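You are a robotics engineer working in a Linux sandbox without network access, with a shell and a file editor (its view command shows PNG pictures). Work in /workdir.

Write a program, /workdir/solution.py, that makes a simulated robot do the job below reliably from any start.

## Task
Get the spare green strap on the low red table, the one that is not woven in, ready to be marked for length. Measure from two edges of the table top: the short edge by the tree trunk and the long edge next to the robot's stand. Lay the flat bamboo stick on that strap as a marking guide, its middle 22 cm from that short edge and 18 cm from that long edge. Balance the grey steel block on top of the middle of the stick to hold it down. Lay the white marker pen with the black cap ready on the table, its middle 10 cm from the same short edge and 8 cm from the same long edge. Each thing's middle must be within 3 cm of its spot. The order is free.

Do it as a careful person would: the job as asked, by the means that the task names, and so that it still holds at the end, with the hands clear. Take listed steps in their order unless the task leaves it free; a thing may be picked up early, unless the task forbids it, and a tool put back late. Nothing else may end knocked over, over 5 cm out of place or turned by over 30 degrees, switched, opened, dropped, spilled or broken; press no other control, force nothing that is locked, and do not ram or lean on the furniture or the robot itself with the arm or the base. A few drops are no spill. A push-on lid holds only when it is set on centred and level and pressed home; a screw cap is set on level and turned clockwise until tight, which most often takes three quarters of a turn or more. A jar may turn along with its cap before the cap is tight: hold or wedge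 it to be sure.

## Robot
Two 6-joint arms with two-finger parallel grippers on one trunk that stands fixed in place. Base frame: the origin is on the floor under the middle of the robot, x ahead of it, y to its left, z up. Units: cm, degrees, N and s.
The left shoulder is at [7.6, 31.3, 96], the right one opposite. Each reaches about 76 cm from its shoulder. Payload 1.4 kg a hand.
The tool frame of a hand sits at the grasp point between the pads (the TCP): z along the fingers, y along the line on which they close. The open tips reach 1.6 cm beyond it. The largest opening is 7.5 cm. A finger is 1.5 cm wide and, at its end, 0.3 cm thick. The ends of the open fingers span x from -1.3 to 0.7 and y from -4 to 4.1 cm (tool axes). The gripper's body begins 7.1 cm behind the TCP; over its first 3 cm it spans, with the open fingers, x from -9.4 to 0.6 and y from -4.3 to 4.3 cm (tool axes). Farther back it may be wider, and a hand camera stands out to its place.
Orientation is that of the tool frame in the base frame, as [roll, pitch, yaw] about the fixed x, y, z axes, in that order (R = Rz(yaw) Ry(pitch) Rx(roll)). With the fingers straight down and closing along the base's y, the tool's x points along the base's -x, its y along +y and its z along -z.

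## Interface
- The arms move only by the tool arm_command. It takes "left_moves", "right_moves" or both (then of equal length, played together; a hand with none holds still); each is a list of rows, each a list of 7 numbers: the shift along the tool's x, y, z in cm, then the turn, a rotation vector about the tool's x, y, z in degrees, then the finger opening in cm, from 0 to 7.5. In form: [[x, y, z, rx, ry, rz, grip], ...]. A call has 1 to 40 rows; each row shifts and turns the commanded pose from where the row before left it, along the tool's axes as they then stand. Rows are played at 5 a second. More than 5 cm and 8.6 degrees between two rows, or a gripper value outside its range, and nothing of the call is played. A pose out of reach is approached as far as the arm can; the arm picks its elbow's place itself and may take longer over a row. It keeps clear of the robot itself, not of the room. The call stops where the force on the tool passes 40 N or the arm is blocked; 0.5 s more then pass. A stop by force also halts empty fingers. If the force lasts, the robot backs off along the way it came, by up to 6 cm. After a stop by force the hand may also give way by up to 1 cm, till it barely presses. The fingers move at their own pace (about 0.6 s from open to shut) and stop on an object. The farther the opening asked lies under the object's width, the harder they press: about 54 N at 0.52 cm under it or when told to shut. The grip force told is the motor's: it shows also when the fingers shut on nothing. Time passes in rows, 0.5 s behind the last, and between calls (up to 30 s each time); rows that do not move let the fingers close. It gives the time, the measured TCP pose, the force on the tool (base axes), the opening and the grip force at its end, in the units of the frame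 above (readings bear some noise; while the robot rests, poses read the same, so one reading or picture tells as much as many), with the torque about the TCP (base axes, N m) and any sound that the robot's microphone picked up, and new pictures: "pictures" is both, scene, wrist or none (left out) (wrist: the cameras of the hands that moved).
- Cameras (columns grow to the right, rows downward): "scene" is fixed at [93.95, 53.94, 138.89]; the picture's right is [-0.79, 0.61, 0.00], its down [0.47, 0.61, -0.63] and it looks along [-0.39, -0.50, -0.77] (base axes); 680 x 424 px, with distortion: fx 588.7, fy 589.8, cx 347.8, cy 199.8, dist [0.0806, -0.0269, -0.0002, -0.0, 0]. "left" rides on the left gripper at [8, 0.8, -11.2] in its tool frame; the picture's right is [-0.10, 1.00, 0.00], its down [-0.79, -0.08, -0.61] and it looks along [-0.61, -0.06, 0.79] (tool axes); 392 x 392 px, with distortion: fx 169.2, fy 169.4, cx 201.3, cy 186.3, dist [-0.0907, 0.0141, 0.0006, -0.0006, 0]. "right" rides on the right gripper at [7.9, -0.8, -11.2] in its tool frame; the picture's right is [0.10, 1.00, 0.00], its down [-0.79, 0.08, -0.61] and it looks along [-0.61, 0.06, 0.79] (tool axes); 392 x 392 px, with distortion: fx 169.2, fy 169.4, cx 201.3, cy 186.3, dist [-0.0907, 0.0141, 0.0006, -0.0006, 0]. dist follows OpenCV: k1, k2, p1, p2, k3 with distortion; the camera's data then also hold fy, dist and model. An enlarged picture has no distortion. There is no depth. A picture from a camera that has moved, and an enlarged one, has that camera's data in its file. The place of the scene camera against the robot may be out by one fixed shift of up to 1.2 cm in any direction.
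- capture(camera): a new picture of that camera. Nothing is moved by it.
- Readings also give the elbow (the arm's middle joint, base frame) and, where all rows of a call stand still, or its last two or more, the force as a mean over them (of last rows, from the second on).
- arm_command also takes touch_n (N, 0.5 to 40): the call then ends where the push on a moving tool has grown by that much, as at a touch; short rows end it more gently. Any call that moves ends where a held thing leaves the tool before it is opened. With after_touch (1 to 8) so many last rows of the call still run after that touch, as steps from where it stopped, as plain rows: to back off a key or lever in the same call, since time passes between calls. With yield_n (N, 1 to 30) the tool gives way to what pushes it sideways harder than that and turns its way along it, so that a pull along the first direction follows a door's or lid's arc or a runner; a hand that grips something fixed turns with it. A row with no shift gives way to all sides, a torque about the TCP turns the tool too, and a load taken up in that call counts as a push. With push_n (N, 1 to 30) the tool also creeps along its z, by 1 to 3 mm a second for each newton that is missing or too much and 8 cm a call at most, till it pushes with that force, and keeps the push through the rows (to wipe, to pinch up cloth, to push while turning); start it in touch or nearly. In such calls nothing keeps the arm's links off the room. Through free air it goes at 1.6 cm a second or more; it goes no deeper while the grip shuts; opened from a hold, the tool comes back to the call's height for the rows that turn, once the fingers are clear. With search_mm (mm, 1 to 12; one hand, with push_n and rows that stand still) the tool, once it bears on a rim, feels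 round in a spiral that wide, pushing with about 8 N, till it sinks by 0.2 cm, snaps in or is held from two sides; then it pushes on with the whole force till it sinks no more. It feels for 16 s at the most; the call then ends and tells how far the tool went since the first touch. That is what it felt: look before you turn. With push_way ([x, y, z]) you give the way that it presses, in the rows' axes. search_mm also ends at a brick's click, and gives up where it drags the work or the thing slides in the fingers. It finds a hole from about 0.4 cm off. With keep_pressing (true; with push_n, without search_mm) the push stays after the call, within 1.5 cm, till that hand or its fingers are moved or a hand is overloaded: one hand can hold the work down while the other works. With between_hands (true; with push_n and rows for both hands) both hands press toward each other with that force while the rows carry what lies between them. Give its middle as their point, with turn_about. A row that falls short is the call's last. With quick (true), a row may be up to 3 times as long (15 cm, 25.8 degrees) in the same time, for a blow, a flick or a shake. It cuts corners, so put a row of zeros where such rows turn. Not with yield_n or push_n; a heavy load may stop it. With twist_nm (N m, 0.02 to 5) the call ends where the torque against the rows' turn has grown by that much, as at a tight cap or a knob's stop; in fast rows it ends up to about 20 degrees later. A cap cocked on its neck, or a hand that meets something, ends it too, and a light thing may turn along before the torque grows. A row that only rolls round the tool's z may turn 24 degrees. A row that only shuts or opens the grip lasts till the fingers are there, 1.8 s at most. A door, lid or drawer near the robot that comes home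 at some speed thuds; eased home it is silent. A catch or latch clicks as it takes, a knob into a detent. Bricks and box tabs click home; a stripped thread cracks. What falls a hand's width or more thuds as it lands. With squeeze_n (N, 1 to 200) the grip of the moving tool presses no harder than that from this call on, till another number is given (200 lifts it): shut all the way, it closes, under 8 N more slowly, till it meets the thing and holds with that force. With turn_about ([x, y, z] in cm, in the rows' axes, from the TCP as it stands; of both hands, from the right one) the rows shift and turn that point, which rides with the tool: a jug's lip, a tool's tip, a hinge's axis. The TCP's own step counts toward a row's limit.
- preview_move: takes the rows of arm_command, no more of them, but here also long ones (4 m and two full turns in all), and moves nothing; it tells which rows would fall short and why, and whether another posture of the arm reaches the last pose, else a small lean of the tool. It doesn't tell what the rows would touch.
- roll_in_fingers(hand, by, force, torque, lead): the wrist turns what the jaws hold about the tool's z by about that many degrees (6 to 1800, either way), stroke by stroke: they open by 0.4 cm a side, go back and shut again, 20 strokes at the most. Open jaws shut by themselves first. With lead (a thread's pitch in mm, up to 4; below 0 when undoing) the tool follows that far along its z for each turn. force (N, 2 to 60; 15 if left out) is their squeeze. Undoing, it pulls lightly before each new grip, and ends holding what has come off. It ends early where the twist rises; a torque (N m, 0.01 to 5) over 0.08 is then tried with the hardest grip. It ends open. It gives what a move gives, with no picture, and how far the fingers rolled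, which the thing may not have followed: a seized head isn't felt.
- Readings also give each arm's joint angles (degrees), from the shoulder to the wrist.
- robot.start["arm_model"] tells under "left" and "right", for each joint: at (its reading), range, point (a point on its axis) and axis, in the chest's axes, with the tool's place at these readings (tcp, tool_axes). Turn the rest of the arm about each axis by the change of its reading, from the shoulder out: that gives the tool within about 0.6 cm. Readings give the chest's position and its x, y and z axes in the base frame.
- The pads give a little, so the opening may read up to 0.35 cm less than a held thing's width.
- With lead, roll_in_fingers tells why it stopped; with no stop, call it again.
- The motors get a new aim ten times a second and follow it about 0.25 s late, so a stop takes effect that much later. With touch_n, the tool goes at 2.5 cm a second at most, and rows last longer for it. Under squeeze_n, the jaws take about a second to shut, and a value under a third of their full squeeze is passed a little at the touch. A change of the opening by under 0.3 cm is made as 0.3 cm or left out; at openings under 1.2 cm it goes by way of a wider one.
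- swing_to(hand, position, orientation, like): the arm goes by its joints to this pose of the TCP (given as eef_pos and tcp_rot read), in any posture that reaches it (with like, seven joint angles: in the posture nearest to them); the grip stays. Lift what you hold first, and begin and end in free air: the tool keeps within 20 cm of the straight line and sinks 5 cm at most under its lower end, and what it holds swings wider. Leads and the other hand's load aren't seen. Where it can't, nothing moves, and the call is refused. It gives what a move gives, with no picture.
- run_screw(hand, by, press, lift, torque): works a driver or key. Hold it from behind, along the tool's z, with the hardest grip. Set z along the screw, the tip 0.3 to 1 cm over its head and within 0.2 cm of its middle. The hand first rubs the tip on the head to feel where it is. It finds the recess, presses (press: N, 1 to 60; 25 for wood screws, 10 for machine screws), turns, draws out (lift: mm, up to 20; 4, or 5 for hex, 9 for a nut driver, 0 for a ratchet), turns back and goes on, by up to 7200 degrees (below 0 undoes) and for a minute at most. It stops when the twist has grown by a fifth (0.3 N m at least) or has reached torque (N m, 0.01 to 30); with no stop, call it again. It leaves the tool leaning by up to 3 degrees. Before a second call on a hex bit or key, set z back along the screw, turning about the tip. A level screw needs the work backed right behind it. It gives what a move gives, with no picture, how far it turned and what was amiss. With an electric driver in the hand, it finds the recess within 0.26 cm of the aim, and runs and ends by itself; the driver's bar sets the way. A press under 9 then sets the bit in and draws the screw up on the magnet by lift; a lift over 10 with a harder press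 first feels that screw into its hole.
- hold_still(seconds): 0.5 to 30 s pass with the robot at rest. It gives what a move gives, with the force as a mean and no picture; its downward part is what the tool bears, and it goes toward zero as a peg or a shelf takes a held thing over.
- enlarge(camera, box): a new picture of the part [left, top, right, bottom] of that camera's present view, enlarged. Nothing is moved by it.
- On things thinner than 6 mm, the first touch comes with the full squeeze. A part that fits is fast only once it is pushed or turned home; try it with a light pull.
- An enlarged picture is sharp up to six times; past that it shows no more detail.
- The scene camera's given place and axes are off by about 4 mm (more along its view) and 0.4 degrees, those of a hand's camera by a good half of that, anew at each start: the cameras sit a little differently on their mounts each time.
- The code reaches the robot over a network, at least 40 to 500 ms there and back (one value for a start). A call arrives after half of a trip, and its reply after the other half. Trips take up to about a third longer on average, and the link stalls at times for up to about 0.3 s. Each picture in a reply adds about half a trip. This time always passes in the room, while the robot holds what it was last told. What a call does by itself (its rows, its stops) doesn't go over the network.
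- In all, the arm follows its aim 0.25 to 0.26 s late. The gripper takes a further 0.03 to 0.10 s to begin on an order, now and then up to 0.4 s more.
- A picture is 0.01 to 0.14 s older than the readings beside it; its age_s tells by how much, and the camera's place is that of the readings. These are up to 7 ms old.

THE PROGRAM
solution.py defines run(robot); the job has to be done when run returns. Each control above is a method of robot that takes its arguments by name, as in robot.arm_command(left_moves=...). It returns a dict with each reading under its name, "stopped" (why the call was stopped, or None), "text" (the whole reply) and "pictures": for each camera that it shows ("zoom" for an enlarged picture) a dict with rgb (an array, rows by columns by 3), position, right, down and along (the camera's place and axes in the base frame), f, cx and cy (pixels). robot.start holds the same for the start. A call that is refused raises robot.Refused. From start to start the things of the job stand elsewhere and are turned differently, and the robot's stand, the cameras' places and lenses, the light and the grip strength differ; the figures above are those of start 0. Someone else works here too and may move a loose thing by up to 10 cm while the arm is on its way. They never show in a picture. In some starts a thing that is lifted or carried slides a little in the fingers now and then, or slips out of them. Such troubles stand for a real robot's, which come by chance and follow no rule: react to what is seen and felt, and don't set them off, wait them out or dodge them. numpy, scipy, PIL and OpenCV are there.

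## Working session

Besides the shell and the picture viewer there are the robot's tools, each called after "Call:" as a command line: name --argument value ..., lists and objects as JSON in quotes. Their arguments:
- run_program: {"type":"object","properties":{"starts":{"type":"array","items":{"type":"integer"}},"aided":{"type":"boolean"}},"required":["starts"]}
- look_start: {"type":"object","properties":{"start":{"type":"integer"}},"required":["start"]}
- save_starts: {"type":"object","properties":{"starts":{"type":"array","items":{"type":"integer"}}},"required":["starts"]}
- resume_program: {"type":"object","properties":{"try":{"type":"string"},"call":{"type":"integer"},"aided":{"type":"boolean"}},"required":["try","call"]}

Start 0 reads:
time_s: 0.0
left_eef_pos: [30.89, 54.05, 66.95]
left_tcp_rot: [-179.7, -1.5, -180.0]
left_ft_force: [0.5, 0.1, -0.6]
left_wrist_torque: [0.03, 0.01, -0.02]
left_grip_width: 7.5
left_grip_force: 0.0
left_joint angles: [-39.1, 54.8, 0.0, 102.9, 23.7, 90.7, -39.0]
left_elbow: [24.3, 44.89, 111.2]
right_eef_pos: [40.04, -17.82, 69.01]
right_tcp_rot: [179.5, 0.4, -179.9]
right_ft_force: [-0.2, 0.1, 0.0]
right_wrist_torque: [0.01, 0.01, -0.03]
right_grip_width: 7.5
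right_grip_force: 0.0
right_joint angles: [17.4, 53.3, 0.0, 98.3, 27.9, 89.6, 17.3]
right_elbow: [28.09, -23.1, 111.8]
chest position: [-0.01, -0.01, 96.0]
chest axes: [[1.0, 0.0, 0.0], [0.0, 1.0, 0.0], [0.0, 0.0, 1.0]]
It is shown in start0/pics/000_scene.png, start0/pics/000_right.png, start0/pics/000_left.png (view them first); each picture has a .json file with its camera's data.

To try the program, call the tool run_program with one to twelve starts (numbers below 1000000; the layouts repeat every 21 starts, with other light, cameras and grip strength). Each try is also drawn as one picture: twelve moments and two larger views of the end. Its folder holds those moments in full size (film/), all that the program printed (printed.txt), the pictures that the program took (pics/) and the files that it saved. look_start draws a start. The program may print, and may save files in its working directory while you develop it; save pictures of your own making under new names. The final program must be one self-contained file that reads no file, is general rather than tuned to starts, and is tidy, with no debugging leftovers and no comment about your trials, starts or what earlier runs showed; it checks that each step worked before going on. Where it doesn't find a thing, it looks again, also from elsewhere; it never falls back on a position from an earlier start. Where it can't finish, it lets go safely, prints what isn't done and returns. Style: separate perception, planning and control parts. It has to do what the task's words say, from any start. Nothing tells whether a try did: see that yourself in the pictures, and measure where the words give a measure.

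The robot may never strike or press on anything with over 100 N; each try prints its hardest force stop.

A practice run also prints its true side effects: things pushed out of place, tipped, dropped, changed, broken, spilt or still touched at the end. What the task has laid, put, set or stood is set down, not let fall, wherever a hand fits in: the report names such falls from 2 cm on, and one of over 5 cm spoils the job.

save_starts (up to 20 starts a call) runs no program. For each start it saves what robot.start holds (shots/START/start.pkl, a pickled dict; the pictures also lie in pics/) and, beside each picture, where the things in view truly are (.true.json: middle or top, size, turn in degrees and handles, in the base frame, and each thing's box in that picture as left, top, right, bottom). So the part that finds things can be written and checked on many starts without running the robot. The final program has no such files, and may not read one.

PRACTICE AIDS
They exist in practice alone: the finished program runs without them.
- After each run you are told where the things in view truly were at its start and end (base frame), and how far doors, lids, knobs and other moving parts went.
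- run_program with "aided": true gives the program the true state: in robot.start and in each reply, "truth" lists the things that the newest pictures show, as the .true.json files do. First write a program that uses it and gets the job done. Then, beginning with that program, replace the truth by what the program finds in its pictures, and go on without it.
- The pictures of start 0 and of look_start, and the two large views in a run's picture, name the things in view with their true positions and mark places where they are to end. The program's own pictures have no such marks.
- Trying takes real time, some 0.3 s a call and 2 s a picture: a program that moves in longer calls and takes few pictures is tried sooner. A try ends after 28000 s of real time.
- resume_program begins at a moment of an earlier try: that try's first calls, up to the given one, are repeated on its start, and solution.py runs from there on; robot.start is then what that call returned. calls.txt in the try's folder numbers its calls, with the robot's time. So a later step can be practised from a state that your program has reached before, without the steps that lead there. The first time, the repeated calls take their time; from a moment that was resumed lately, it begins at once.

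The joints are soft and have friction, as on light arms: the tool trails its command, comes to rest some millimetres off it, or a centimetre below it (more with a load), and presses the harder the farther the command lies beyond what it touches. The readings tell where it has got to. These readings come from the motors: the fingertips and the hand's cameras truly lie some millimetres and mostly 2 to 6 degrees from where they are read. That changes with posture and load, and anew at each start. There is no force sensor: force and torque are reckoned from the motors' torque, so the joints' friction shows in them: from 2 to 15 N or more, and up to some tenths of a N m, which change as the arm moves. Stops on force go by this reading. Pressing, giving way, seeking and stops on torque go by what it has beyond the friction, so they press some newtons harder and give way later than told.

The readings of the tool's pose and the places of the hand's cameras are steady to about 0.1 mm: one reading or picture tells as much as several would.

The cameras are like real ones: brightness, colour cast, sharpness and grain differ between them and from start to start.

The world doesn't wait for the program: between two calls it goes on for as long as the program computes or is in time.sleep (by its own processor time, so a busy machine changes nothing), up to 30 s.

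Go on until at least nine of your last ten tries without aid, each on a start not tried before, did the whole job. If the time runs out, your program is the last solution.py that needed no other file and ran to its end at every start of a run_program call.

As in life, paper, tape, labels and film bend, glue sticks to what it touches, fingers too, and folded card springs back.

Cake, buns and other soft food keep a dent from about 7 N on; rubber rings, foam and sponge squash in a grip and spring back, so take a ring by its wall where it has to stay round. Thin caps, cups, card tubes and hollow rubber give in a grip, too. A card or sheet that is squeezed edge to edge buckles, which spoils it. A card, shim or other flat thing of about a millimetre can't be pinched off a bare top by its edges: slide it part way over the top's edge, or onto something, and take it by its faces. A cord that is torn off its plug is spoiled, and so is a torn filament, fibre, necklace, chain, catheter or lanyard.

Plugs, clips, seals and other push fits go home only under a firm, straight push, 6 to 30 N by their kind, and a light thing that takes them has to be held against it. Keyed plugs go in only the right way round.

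```bash
cd /workdir; ls -laR . | head -50; cat start0/pics/*.json; nproc; free -g; python3 -c "import cv2, scipy, numpy; print(cv2.__version__, scipy.__version__, numpy.__version__)"; pip list 2>/dev/null
```

```text
.:
total 16
drwxr-xr-x  4 agent agent 4096 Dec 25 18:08 .
drwxr-xr-x 22 root  root  4096 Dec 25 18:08 ..
drwxr-xr-x  2 agent agent 4096 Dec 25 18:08 pics
drwxr-xr-x  3 agent agent 4096 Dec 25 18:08 start0

./pics:
total 8
drwxr-xr-x 2 agent agent 4096 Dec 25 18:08 .
drwxr-xr-x 4 agent agent 4096 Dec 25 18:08 ..

./start0:
total 12
drwxr-xr-x 3 agent agent 4096 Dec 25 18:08 .
drwxr-xr-x 4 agent agent 4096 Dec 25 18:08 ..
drwxr-xr-x 2 agent agent 4096 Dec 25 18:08 pics

./start0/pics:
total 992
drwxr-xr-x 2 agent agent   4096 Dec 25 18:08 .
drwxr-xr-x 3 agent agent   4096 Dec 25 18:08 ..
-rw-r--r-- 1 agent agent    276 Jan  1  1970 000_left.json
-rw-r--r-- 1 agent agent 252864 Jan  1  1970 000_left.png
-rw-r--r-- 1 agent agent    273 Jan  1  1970 000_right.json
-rw-r--r-- 1 agent agent 243088 Jan  1  1970 000_right.png
-rw-r--r-- 1 agent agent    272 Jan  1  1970 000_scene.json
-rw-r--r-- 1 agent agent 492933 Jan  1  1970 000_scene.png
{"position": [23.35, 54.84, 78.36], "right": [0.0979, 0.9951, -0.0079], "down": [0.8021, -0.0742, 0.5926], "along": [0.5892, -0.0643, -0.8054], "f": 169.2, "cx": 201.3, "cy": 186.3, "fy": 169.4, "dist": [-0.0907, 0.0141, 0.0006, -0.0006, 0], "model": "radial", "age_s": 0.025}{"position": [32.1, -18.74, 80.11], "right": [-0.0985, 0.9951, 0.0077], "down": [0.7828, 0.0727, 0.618], "along": [0.6144, 0.0669, -0.7861], "f": 169.2, "cx": 201.3, "cy": 186.3, "fy": 169.4, "dist": [-0.0907, 0.0141, 0.0006, -0.0006, 0], "model": "radial", "age_s": 0.035}{"position": [93.95, 53.94, 138.89], "right": [-0.7921, 0.6104, 0.0], "down": [0.472,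 0.6124, -0.6342], "along": [-0.3871, -0.5023, -0.7732], "f": 588.7, "cx": 347.8, "cy": 199.8, "fy": 589.8, "dist": [0.0806, -0.0269, -0.0002, -0.0, 0], "model": "radial", "age_s": 0.043}2
               total        used        free      shared  buff/cache   available
Mem:               3           0           3           0           0           3
Swap:              0           0           0
4.12.0 1.16.1 2.3.5
```

View /workdir/start0/pics/000_scene.png

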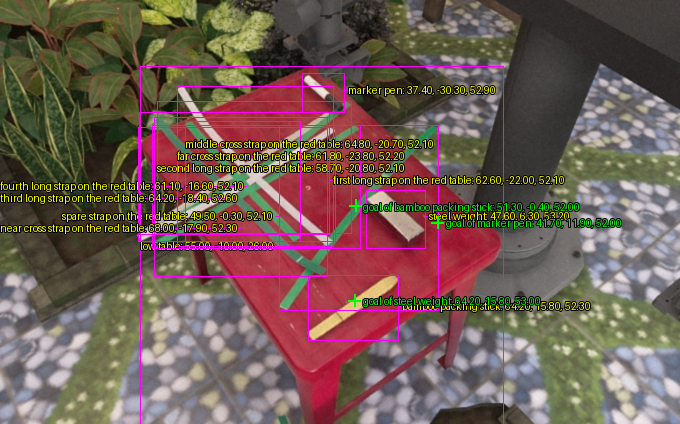

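View /workdir/start0/pics/000_right.png

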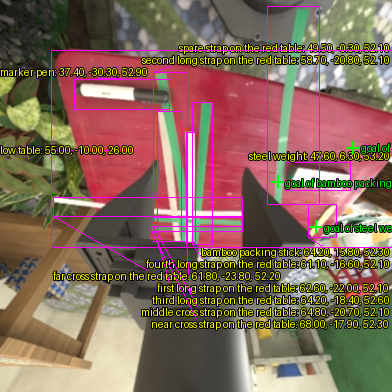

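View /workdir/start0/pics/000_left.png

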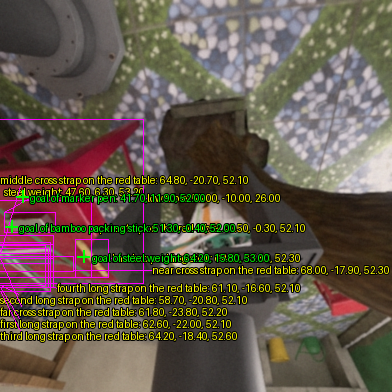

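Call:
save_starts --starts '[0,1,2,3,4,5,6,7,8,9,10,11,12,13,14,15,16,17,18,19]'

```text
shots/0: start.pkl, pics/000_scene.true.json, pics/000_right.true.json, pics/000_left.true.json
shots/1: start.pkl, pics/000_scene.true.json, pics/000_right.true.json, pics/000_left.true.json
shots/2: start.pkl, pics/000_scene.true.json, pics/000_right.true.json, pics/000_left.true.json
shots/3: start.pkl, pics/000_scene.true.json, pics/000_right.true.json, pics/000_left.true.json
shots/4: start.pkl, pics/000_scene.true.json, pics/000_right.true.json, pics/000_left.true.json
shots/5: start.pkl, pics/000_scene.true.json, pics/000_right.true.json, pics/000_left.true.json
shots/6: start.pkl, pics/000_scene.true.json, pics/000_right.true.json, pics/000_left.true.json
shots/7: start.pkl, pics/000_scene.true.json, pics/000_right.true.json, pics/000_left.true.json
shots/8: start.pkl, pics/000_scene.true.json, pics/000_right.true.json, pics/000_left.true.json
shots/9: start.pkl, pics/000_scene.true.json, pics/000_right.true.json, pics/000_left.true.json
shots/10: start.pkl, pics/000_scene.true.json, pics/000_right.true.json, pics/000_left.true.json
shots/11: start.pkl, pics/000_scene.true.json, pics/000_right.true.json, pics/000_left.true.json
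shots/12: start.pkl, pics/000_scene.true.json, pics/000_right.true.json, pics/000_left.true.json
shots/13: start.pkl, pics/000_scene.true.json, pics/000_right.true.json, pics/000_left.true.json
shots/14: start.pkl, pics/000_scene.true.json, pics/000_right.true.json, pics/000_left.true.json
shots/15: start.pkl, pics/000_scene.true.json, pics/000_right.true.json, pics/000_left.true.json
shots/16: start.pkl, pics/000_scene.true.json, pics/000_right.true.json, pics/000_left.true.json
shots/17: start.pkl, pics/000_scene.true.json, pics/000_right.true.json, pics/000_left.true.json
shots/18: start.pkl, pics/000_scene.true.json, pics/000_right.true.json, pics/000_left.true.json
shots/19: start.pkl, pics/000_scene.true.json, pics/000_right.true.json, pics/000_left.true.json
```

```bash
cd /workdir; ls -R shots/0; cat shots/0/pics/000_scene.true.json; echo; python3 -c "
import pickle
d=pickle.load(open('shots/0/start.pkl','rb'))
for k,v in d.items():
    if k=='pictures':
        for c,p in v.items(): print(c,{a:(b if a!='rgb' else b.shape) for a,b in p.items()})
    else: print(k,':',v)
"
```

```text
shots/0:
pics
start.pkl

shots/0/pics:
000_left.json
000_left.png
000_left.true.json
000_right.json
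000_right.png
000_right.true.json
000_scene.json
000_scene.png
000_scene.true.json
{"time_s": 0.0, "things": [{"name": "bamboo packing stick", "centre": [64.2, 15.8, 52.3], "size": [18.0, 2.2, 0.7], "yaw": -180.0, "tilt": 0, "foot_top_z": [52.0, 52.7], "box": [308, 275, 398, 340]}, {"name": "red table top", "top": [55.0, -10.0, 52.0], "size": [56.0, 38.0], "yaw": 88.0}, {"name": "steel weight", "centre": [47.6, 6.3, 53.2], "size": [12.0, 4.0, 2.5], "yaw": 90.0, "tilt": 0, "foot_top_z": [52.0, 54.5], "box": [366, 190, 425, 248]}, {"name": "marker pen", "centre": [37.4, -30.3, 52.9], "size": [13.5, 2.0, 1.8], "yaw": 90.0, "tilt": 0, "foot_top_z": [52.0, 53.9], "box": [302, 73, 344, 112]}, {"name": "second long strap on the red table", "centre": [58.7, -20.8, 52.1], "corners": [[34.1, -24.1, 52.0], [34.4, -25.6, 52.0], [83.4, -19.1, 52.3], [83.3, -17.6, 52.2]], "top_z": 52.3, "own_corners": [[34.4, -25.6, 52.0], [83.4, -19.1, 52.3], [78.7, -17.9, 52.1], [50.7, -20.5, 52.1]], "lies_open": 1.0, "box": [157, 101, 351, 233]}, {"name": "spare strap on the red table", "centre": [49.5, -0.3, 52.1], "corners": [[24.5, -6.7, 52.4], [24.7, -8.2, 52.4], [74.0, 8.2, 52.3], [73.4, 9.6, 52.3]], "top_z": 52.4, "own_corners": [[36.2, -5.7, 52.0], [60.9, 2.6, 52.0], [73.4, 9.6, 52.3], [24.5, -6.7, 52.4]], "lies_open": 1.0, "box": [279, 125, 438, 310]}, {"name": "low table", "centre": [55.0, -10.0, 26.0], "size": [63.0, 44.0, 52.0], "yaw": 88.0, "tilt": 0, "foot_top_z": [0.0, 52.0], "box": [140, 66, 503, 427]}, {"name": "fourth long strap on the red table", "centre": [61.1, -16.6, 52.1], "corners": [[37.4, -16.9, 52.1], [37.5, -18.4, 52.1], [84.8, -16.4, 51.9], [84.8, -14.9, 51.9]], "top_z": 52.3, "own_corners": [[37.5, -18.4, 52.1], [84.8, -16.4, 51.9], [84.8, -14.9, 51.9], [37.4, -16.9, 52.1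]], "lies_open": 1.0, "box": [152, 125, 360, 248]}, {"name": "far cross strap on the red table", "centre": [61.8, -23.8, 52.2], "corners": [[59.2, 3.0, 52.2], [60.7, -50.6, 52.7], [62.1, -50.8, 52.7], [60.7, 3.1, 52.2]], "top_z": 52.7, "own_corners": [[63.4, -36.5, 52.0], [62.4, -13.7, 52.2], [59.2, 3.0, 52.2], [60.7, -50.6, 52.7]], "lies_open": 1.0, "box": [177, 86, 333, 246]}, {"name": "first long strap on the red table", "centre": [62.6, -22.0, 52.1], "corners": [[39.5, -23.8, 52.0], [39.7, -25.3, 52.0], [85.7, -20.3, 51.5], [85.6, -18.8, 51.5]], "top_z": 52.4, "own_corners": [[39.7, -25.3, 52.0], [85.7, -20.3, 51.5], [85.6, -18.8, 51.5], [39.5, -23.8, 52.0]], "lies_open": 1.0, "box": [139, 112, 329, 234]}, {"name": "third long strap on the red table", "centre": [64.2, -18.4, 52.6], "corners": [[42.2, -19.1, 52.7], [42.4, -20.6, 52.7], [86.2, -18.8, 52.8], [86.2, -17.3, 52.8]], "top_z": 52.8, "own_corners": [[42.4, -20.6, 52.7], [86.2, -18.8, 52.8], [76.5, -17.0, 52.8], [49.3, -18.3, 52.7]], "lies_open": 1.0, "box": [138, 127, 335, 241]}, {"name": "middle cross strap on the red table", "centre": [64.8, -20.7, 52.1], "corners": [[63.4, -1.1, 52.3], [64.4, -40.3, 52.1], [65.9, -40.3, 52.1], [64.8, -1.1, 52.3]], "top_z": 52.3, "own_corners": [[65.9, -40.3, 52.1], [64.8, -1.1, 52.3], [63.4, -1.1, 52.3], [64.4, -40.3, 52.1]], "lies_open": 1.0, "box": [185, 121, 300, 241]}, {"name": "near cross strap on the red table", "centre": [68.0, -17.9, 52.3], "corners": [[64.2, 8.2, 54.1], [69.1, -44.5, 52.9], [70.6, -44.5, 52.9], [65.7, 8.5, 54.1]], "top_z": 54.1, "own_corners": [[70.5, -36.7, 52.1], [67.1, 1.7, 52.2], [64.2, 8.2, 54.1], [69.1, -44.5, 52.9]], "lies_open": 1.0, "box": [154, 117, 327, 276]}]}
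stopped : None
text : time_s: 0.0
left_eef_pos: [30.89, 54.05, 66.95]
left_tcp_rot: [-179.7, -1.5, -180.0]
left_ft_force: [0.5, 0.1, -0.6]
left_wrist_torque: [0.03, 0.01, -0.02]
left_grip_width: 7.5
left_grip_force: 0.0
left_joint angles: [-39.1, 54.8, 0.0, 102.9, 23.7, 90.7, -39.0]
left_elbow: [24.3, 44.89, 111.2]
right_eef_pos: [40.04, -17.82, 69.01]
right_tcp_rot: [179.5, 0.4, -179.9]
right_ft_force: [-0.2, 0.1, 0.0]
right_wrist_torque: [0.01, 0.01, -0.03]
right_grip_width: 7.5
right_grip_force: 0.0
right_joint angles: [17.4, 53.3, 0.0, 98.3, 27.9, 89.6, 17.3]
right_elbow: [28.09, -23.1, 111.8]
chest position: [-0.01, -0.01, 96.0]
chest axes: [[1.0, 0.0, 0.0], [0.0, 1.0, 0.0], [0.0, 0.0, 1.0]]
time_s : 0.0
left_eef_pos : [30.89, 54.05, 66.95]
left_tcp_rot : [-179.7, -1.5, -180.0]
left_ft_force : [0.5, 0.1, -0.6]
left_wrist_torque : [0.03, 0.01, -0.02]
left_grip_width : 7.5
left_grip_force : 0.0
left_joint angles : [-39.1, 54.8, 0.0, 102.9, 23.7, 90.7, -39.0]
left_elbow : [24.3, 44.89, 111.2]
right_eef_pos : [40.04, -17.82, 69.01]
right_tcp_rot : [179.5, 0.4, -179.9]
right_ft_force : [-0.2, 0.1, 0.0]
right_wrist_torque : [0.01, 0.01, -0.03]
right_grip_width : 7.5
right_grip_force : 0.0
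right_joint angles : [17.4, 53.3, 0.0, 98.3, 27.9, 89.6, 17.3]
right_elbow : [28.09, -23.1, 111.8]
chest position : [-0.01, -0.01, 96.0]
chest axes : [[1.0, 0.0, 0.0], [0.0, 1.0, 0.0], [0.0, 0.0, 1.0]]
scene {'position': array([ 93.95,  53.94, 138.89]), 'right': array([-0.7921,  0.6104,  0.    ]), 'down': array([ 0.472 ,  0.6124, -0.6342]), 'along': array([-0.3871, -0.5023, -0.7732]), 'f': 588.7, 'cx': 347.8, 'cy': 199.8, 'fy': 589.8, 'dist': array([ 0.0806, -0.0269, -0.0002, -0.    ,  0.    ]), 'model': 'radial', 'age_s': 0.043, 'rgb': (424, 680, 3)}
right {'position': array([ 32.1 , -18.74,  80.11]), 'right': array([-0.0985,  0.9951,  0.0077]), 'down': array([0.7828, 0.0727, 0.618 ]), 'along': array([ 0.6144,  0.0669, -0.7861]), 'f': 169.2, 'cx': 201.3, 'cy': 186.3, 'fy': 169.4, 'dist': array([-0.0907,  0.0141,  0.0006, -0.0006,  0.    ]), 'model': 'radial', 'age_s': 0.035, 'rgb': (392, 392, 3)}
left {'position': array([23.35, 54.84, 78.36]), 'right': array([ 0.0979,  0.9951, -0.0079]), 'down': array([ 0.8021, -0.0742,  0.5926]), 'along': array([ 0.5892, -0.0643, -0.8054]), 'f': 169.2, 'cx': 201.3, 'cy': 186.3, 'fy': 169.4, 'dist': array([-0.0907,  0.0141,  0.0006, -0.0006,  0.    ]), 'model': 'radial', 'age_s': 0.025, 'rgb': (392, 392, 3)}
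arm_model : {'left': {'at': [-39.07, 54.79, 0.0, 102.86, 23.67, 90.69, -39.05], 'range': [[-148.0, 173.0], [-88.0, 118.0], [0.0, 0.0], [2.0, 175.0], [-88.0, 88.0], [2.0, 178.0], [-118.0, 118.0]], 'point': [[6.0, 30.0, -4.09], [7.55, 31.26, 0.0], [7.55, 31.26, 0.0], [24.3, 44.85, 15.22], [35.84, 54.23, -5.15], [38.78, 56.61, -12.64], [35.62, 54.1, -16.08]], 'axis': [[0.0, 0.0, -1.0], [-0.6303, 0.7763, 0.0], [0.0, 0.0, 0.0], [-0.6303, 0.7763, 0.0], [-0.6303, 0.7763, 0.0], [0.7761, 0.6302, -0.0228], [0.0253, 0.005, 0.9997]], 'slides': [False, False, False, False, False, False, False], 'tcp': [30.89, 54.04, -29.06], 'tool_axes': [[-0.9997, -0.0002, 0.0253], [-0.0004, 1.0, -0.005], [-0.0253, -0.005, -0.9997]]}, 'right': {'at': [17.42, 53.32, 0.0, 98.27, 27.89, 89.61, 17.33], 'range': [[-148.0, 173.0], [-88.0, 118.0], [0.0, 0.0], [2.0, 175.0], [-88.0, 88.0], [2.0, 178.0], [-118.0, 118.0]], 'point': [[6.0, -30.0, -4.09], [7.91, -29.4, 0.0], [7.91, -29.4, 0.0], [28.11, -23.06, 15.77], [44.27, -17.99, -2.93], [48.1, -16.79, -10.29], [44.35, -17.94, -13.86]], 'axis': [[0.0, 0.0, 1.0], [-0.2994, 0.9541, 0.0], [0.0, 0.0, 0.0], [-0.2994, 0.9541, 0.0], [-0.2994, 0.9541, 0.0], [-0.9541, -0.2994, -0.0091], [0.0067, 0.0092, -0.9999]], 'slides': [False, False, False, False, False, False, False], 'tcp': [40.04, -17.83, -26.98], 'tool_axes': [[-1.0, -0.0016, -0.0067], [-0.0016, 1.0, 0.0092], [0.0067, 0.0092, -0.9999]]}}
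```

Call:
save_starts --starts '[20,21,22,23,24,25,26,27,28,29,30,31,32,33,34,35,36,37,38,39]'

```text
shots/20: start.pkl, pics/000_scene.true.json, pics/000_right.true.json, pics/000_left.true.json
shots/21: start.pkl, pics/000_scene.true.json, pics/000_right.true.json, pics/000_left.true.json
shots/22: start.pkl, pics/000_scene.true.json, pics/000_right.true.json, pics/000_left.true.json
shots/23: start.pkl, pics/000_scene.true.json, pics/000_right.true.json, pics/000_left.true.json
shots/24: start.pkl, pics/000_scene.true.json, pics/000_right.true.json, pics/000_left.true.json
shots/25: start.pkl, pics/000_scene.true.json, pics/000_right.true.json, pics/000_left.true.json
shots/26: start.pkl, pics/000_scene.true.json, pics/000_right.true.json, pics/000_left.true.json
shots/27: start.pkl, pics/000_scene.true.json, pics/000_right.true.json, pics/000_left.true.json
shots/28: start.pkl, pics/000_scene.true.json, pics/000_right.true.json, pics/000_left.true.json
shots/29: start.pkl, pics/000_scene.true.json, pics/000_right.true.json, pics/000_left.true.json
shots/30: start.pkl, pics/000_scene.true.json, pics/000_right.true.json, pics/000_left.true.json
shots/31: start.pkl, pics/000_scene.true.json, pics/000_right.true.json, pics/000_left.true.json
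shots/32: start.pkl, pics/000_scene.true.json, pics/000_right.true.json, pics/000_left.true.json
shots/33: start.pkl, pics/000_scene.true.json, pics/000_right.true.json, pics/000_left.true.json
shots/34: start.pkl, pics/000_scene.true.json, pics/000_right.true.json, pics/000_left.true.json
shots/35: start.pkl, pics/000_scene.true.json, pics/000_right.true.json, pics/000_left.true.json
shots/36: start.pkl, pics/000_scene.true.json, pics/000_right.true.json, pics/000_left.true.json
shots/37: start.pkl, pics/000_scene.true.json, pics/000_right.true.json, pics/000_left.true.json
shots/38: start.pkl, pics/000_scene.true.json, pics/000_right.true.json, pics/000_left.true.json
shots/39: start.pkl, pics/000_scene.true.json, pics/000_right.true.json, pics/000_left.true.json
```

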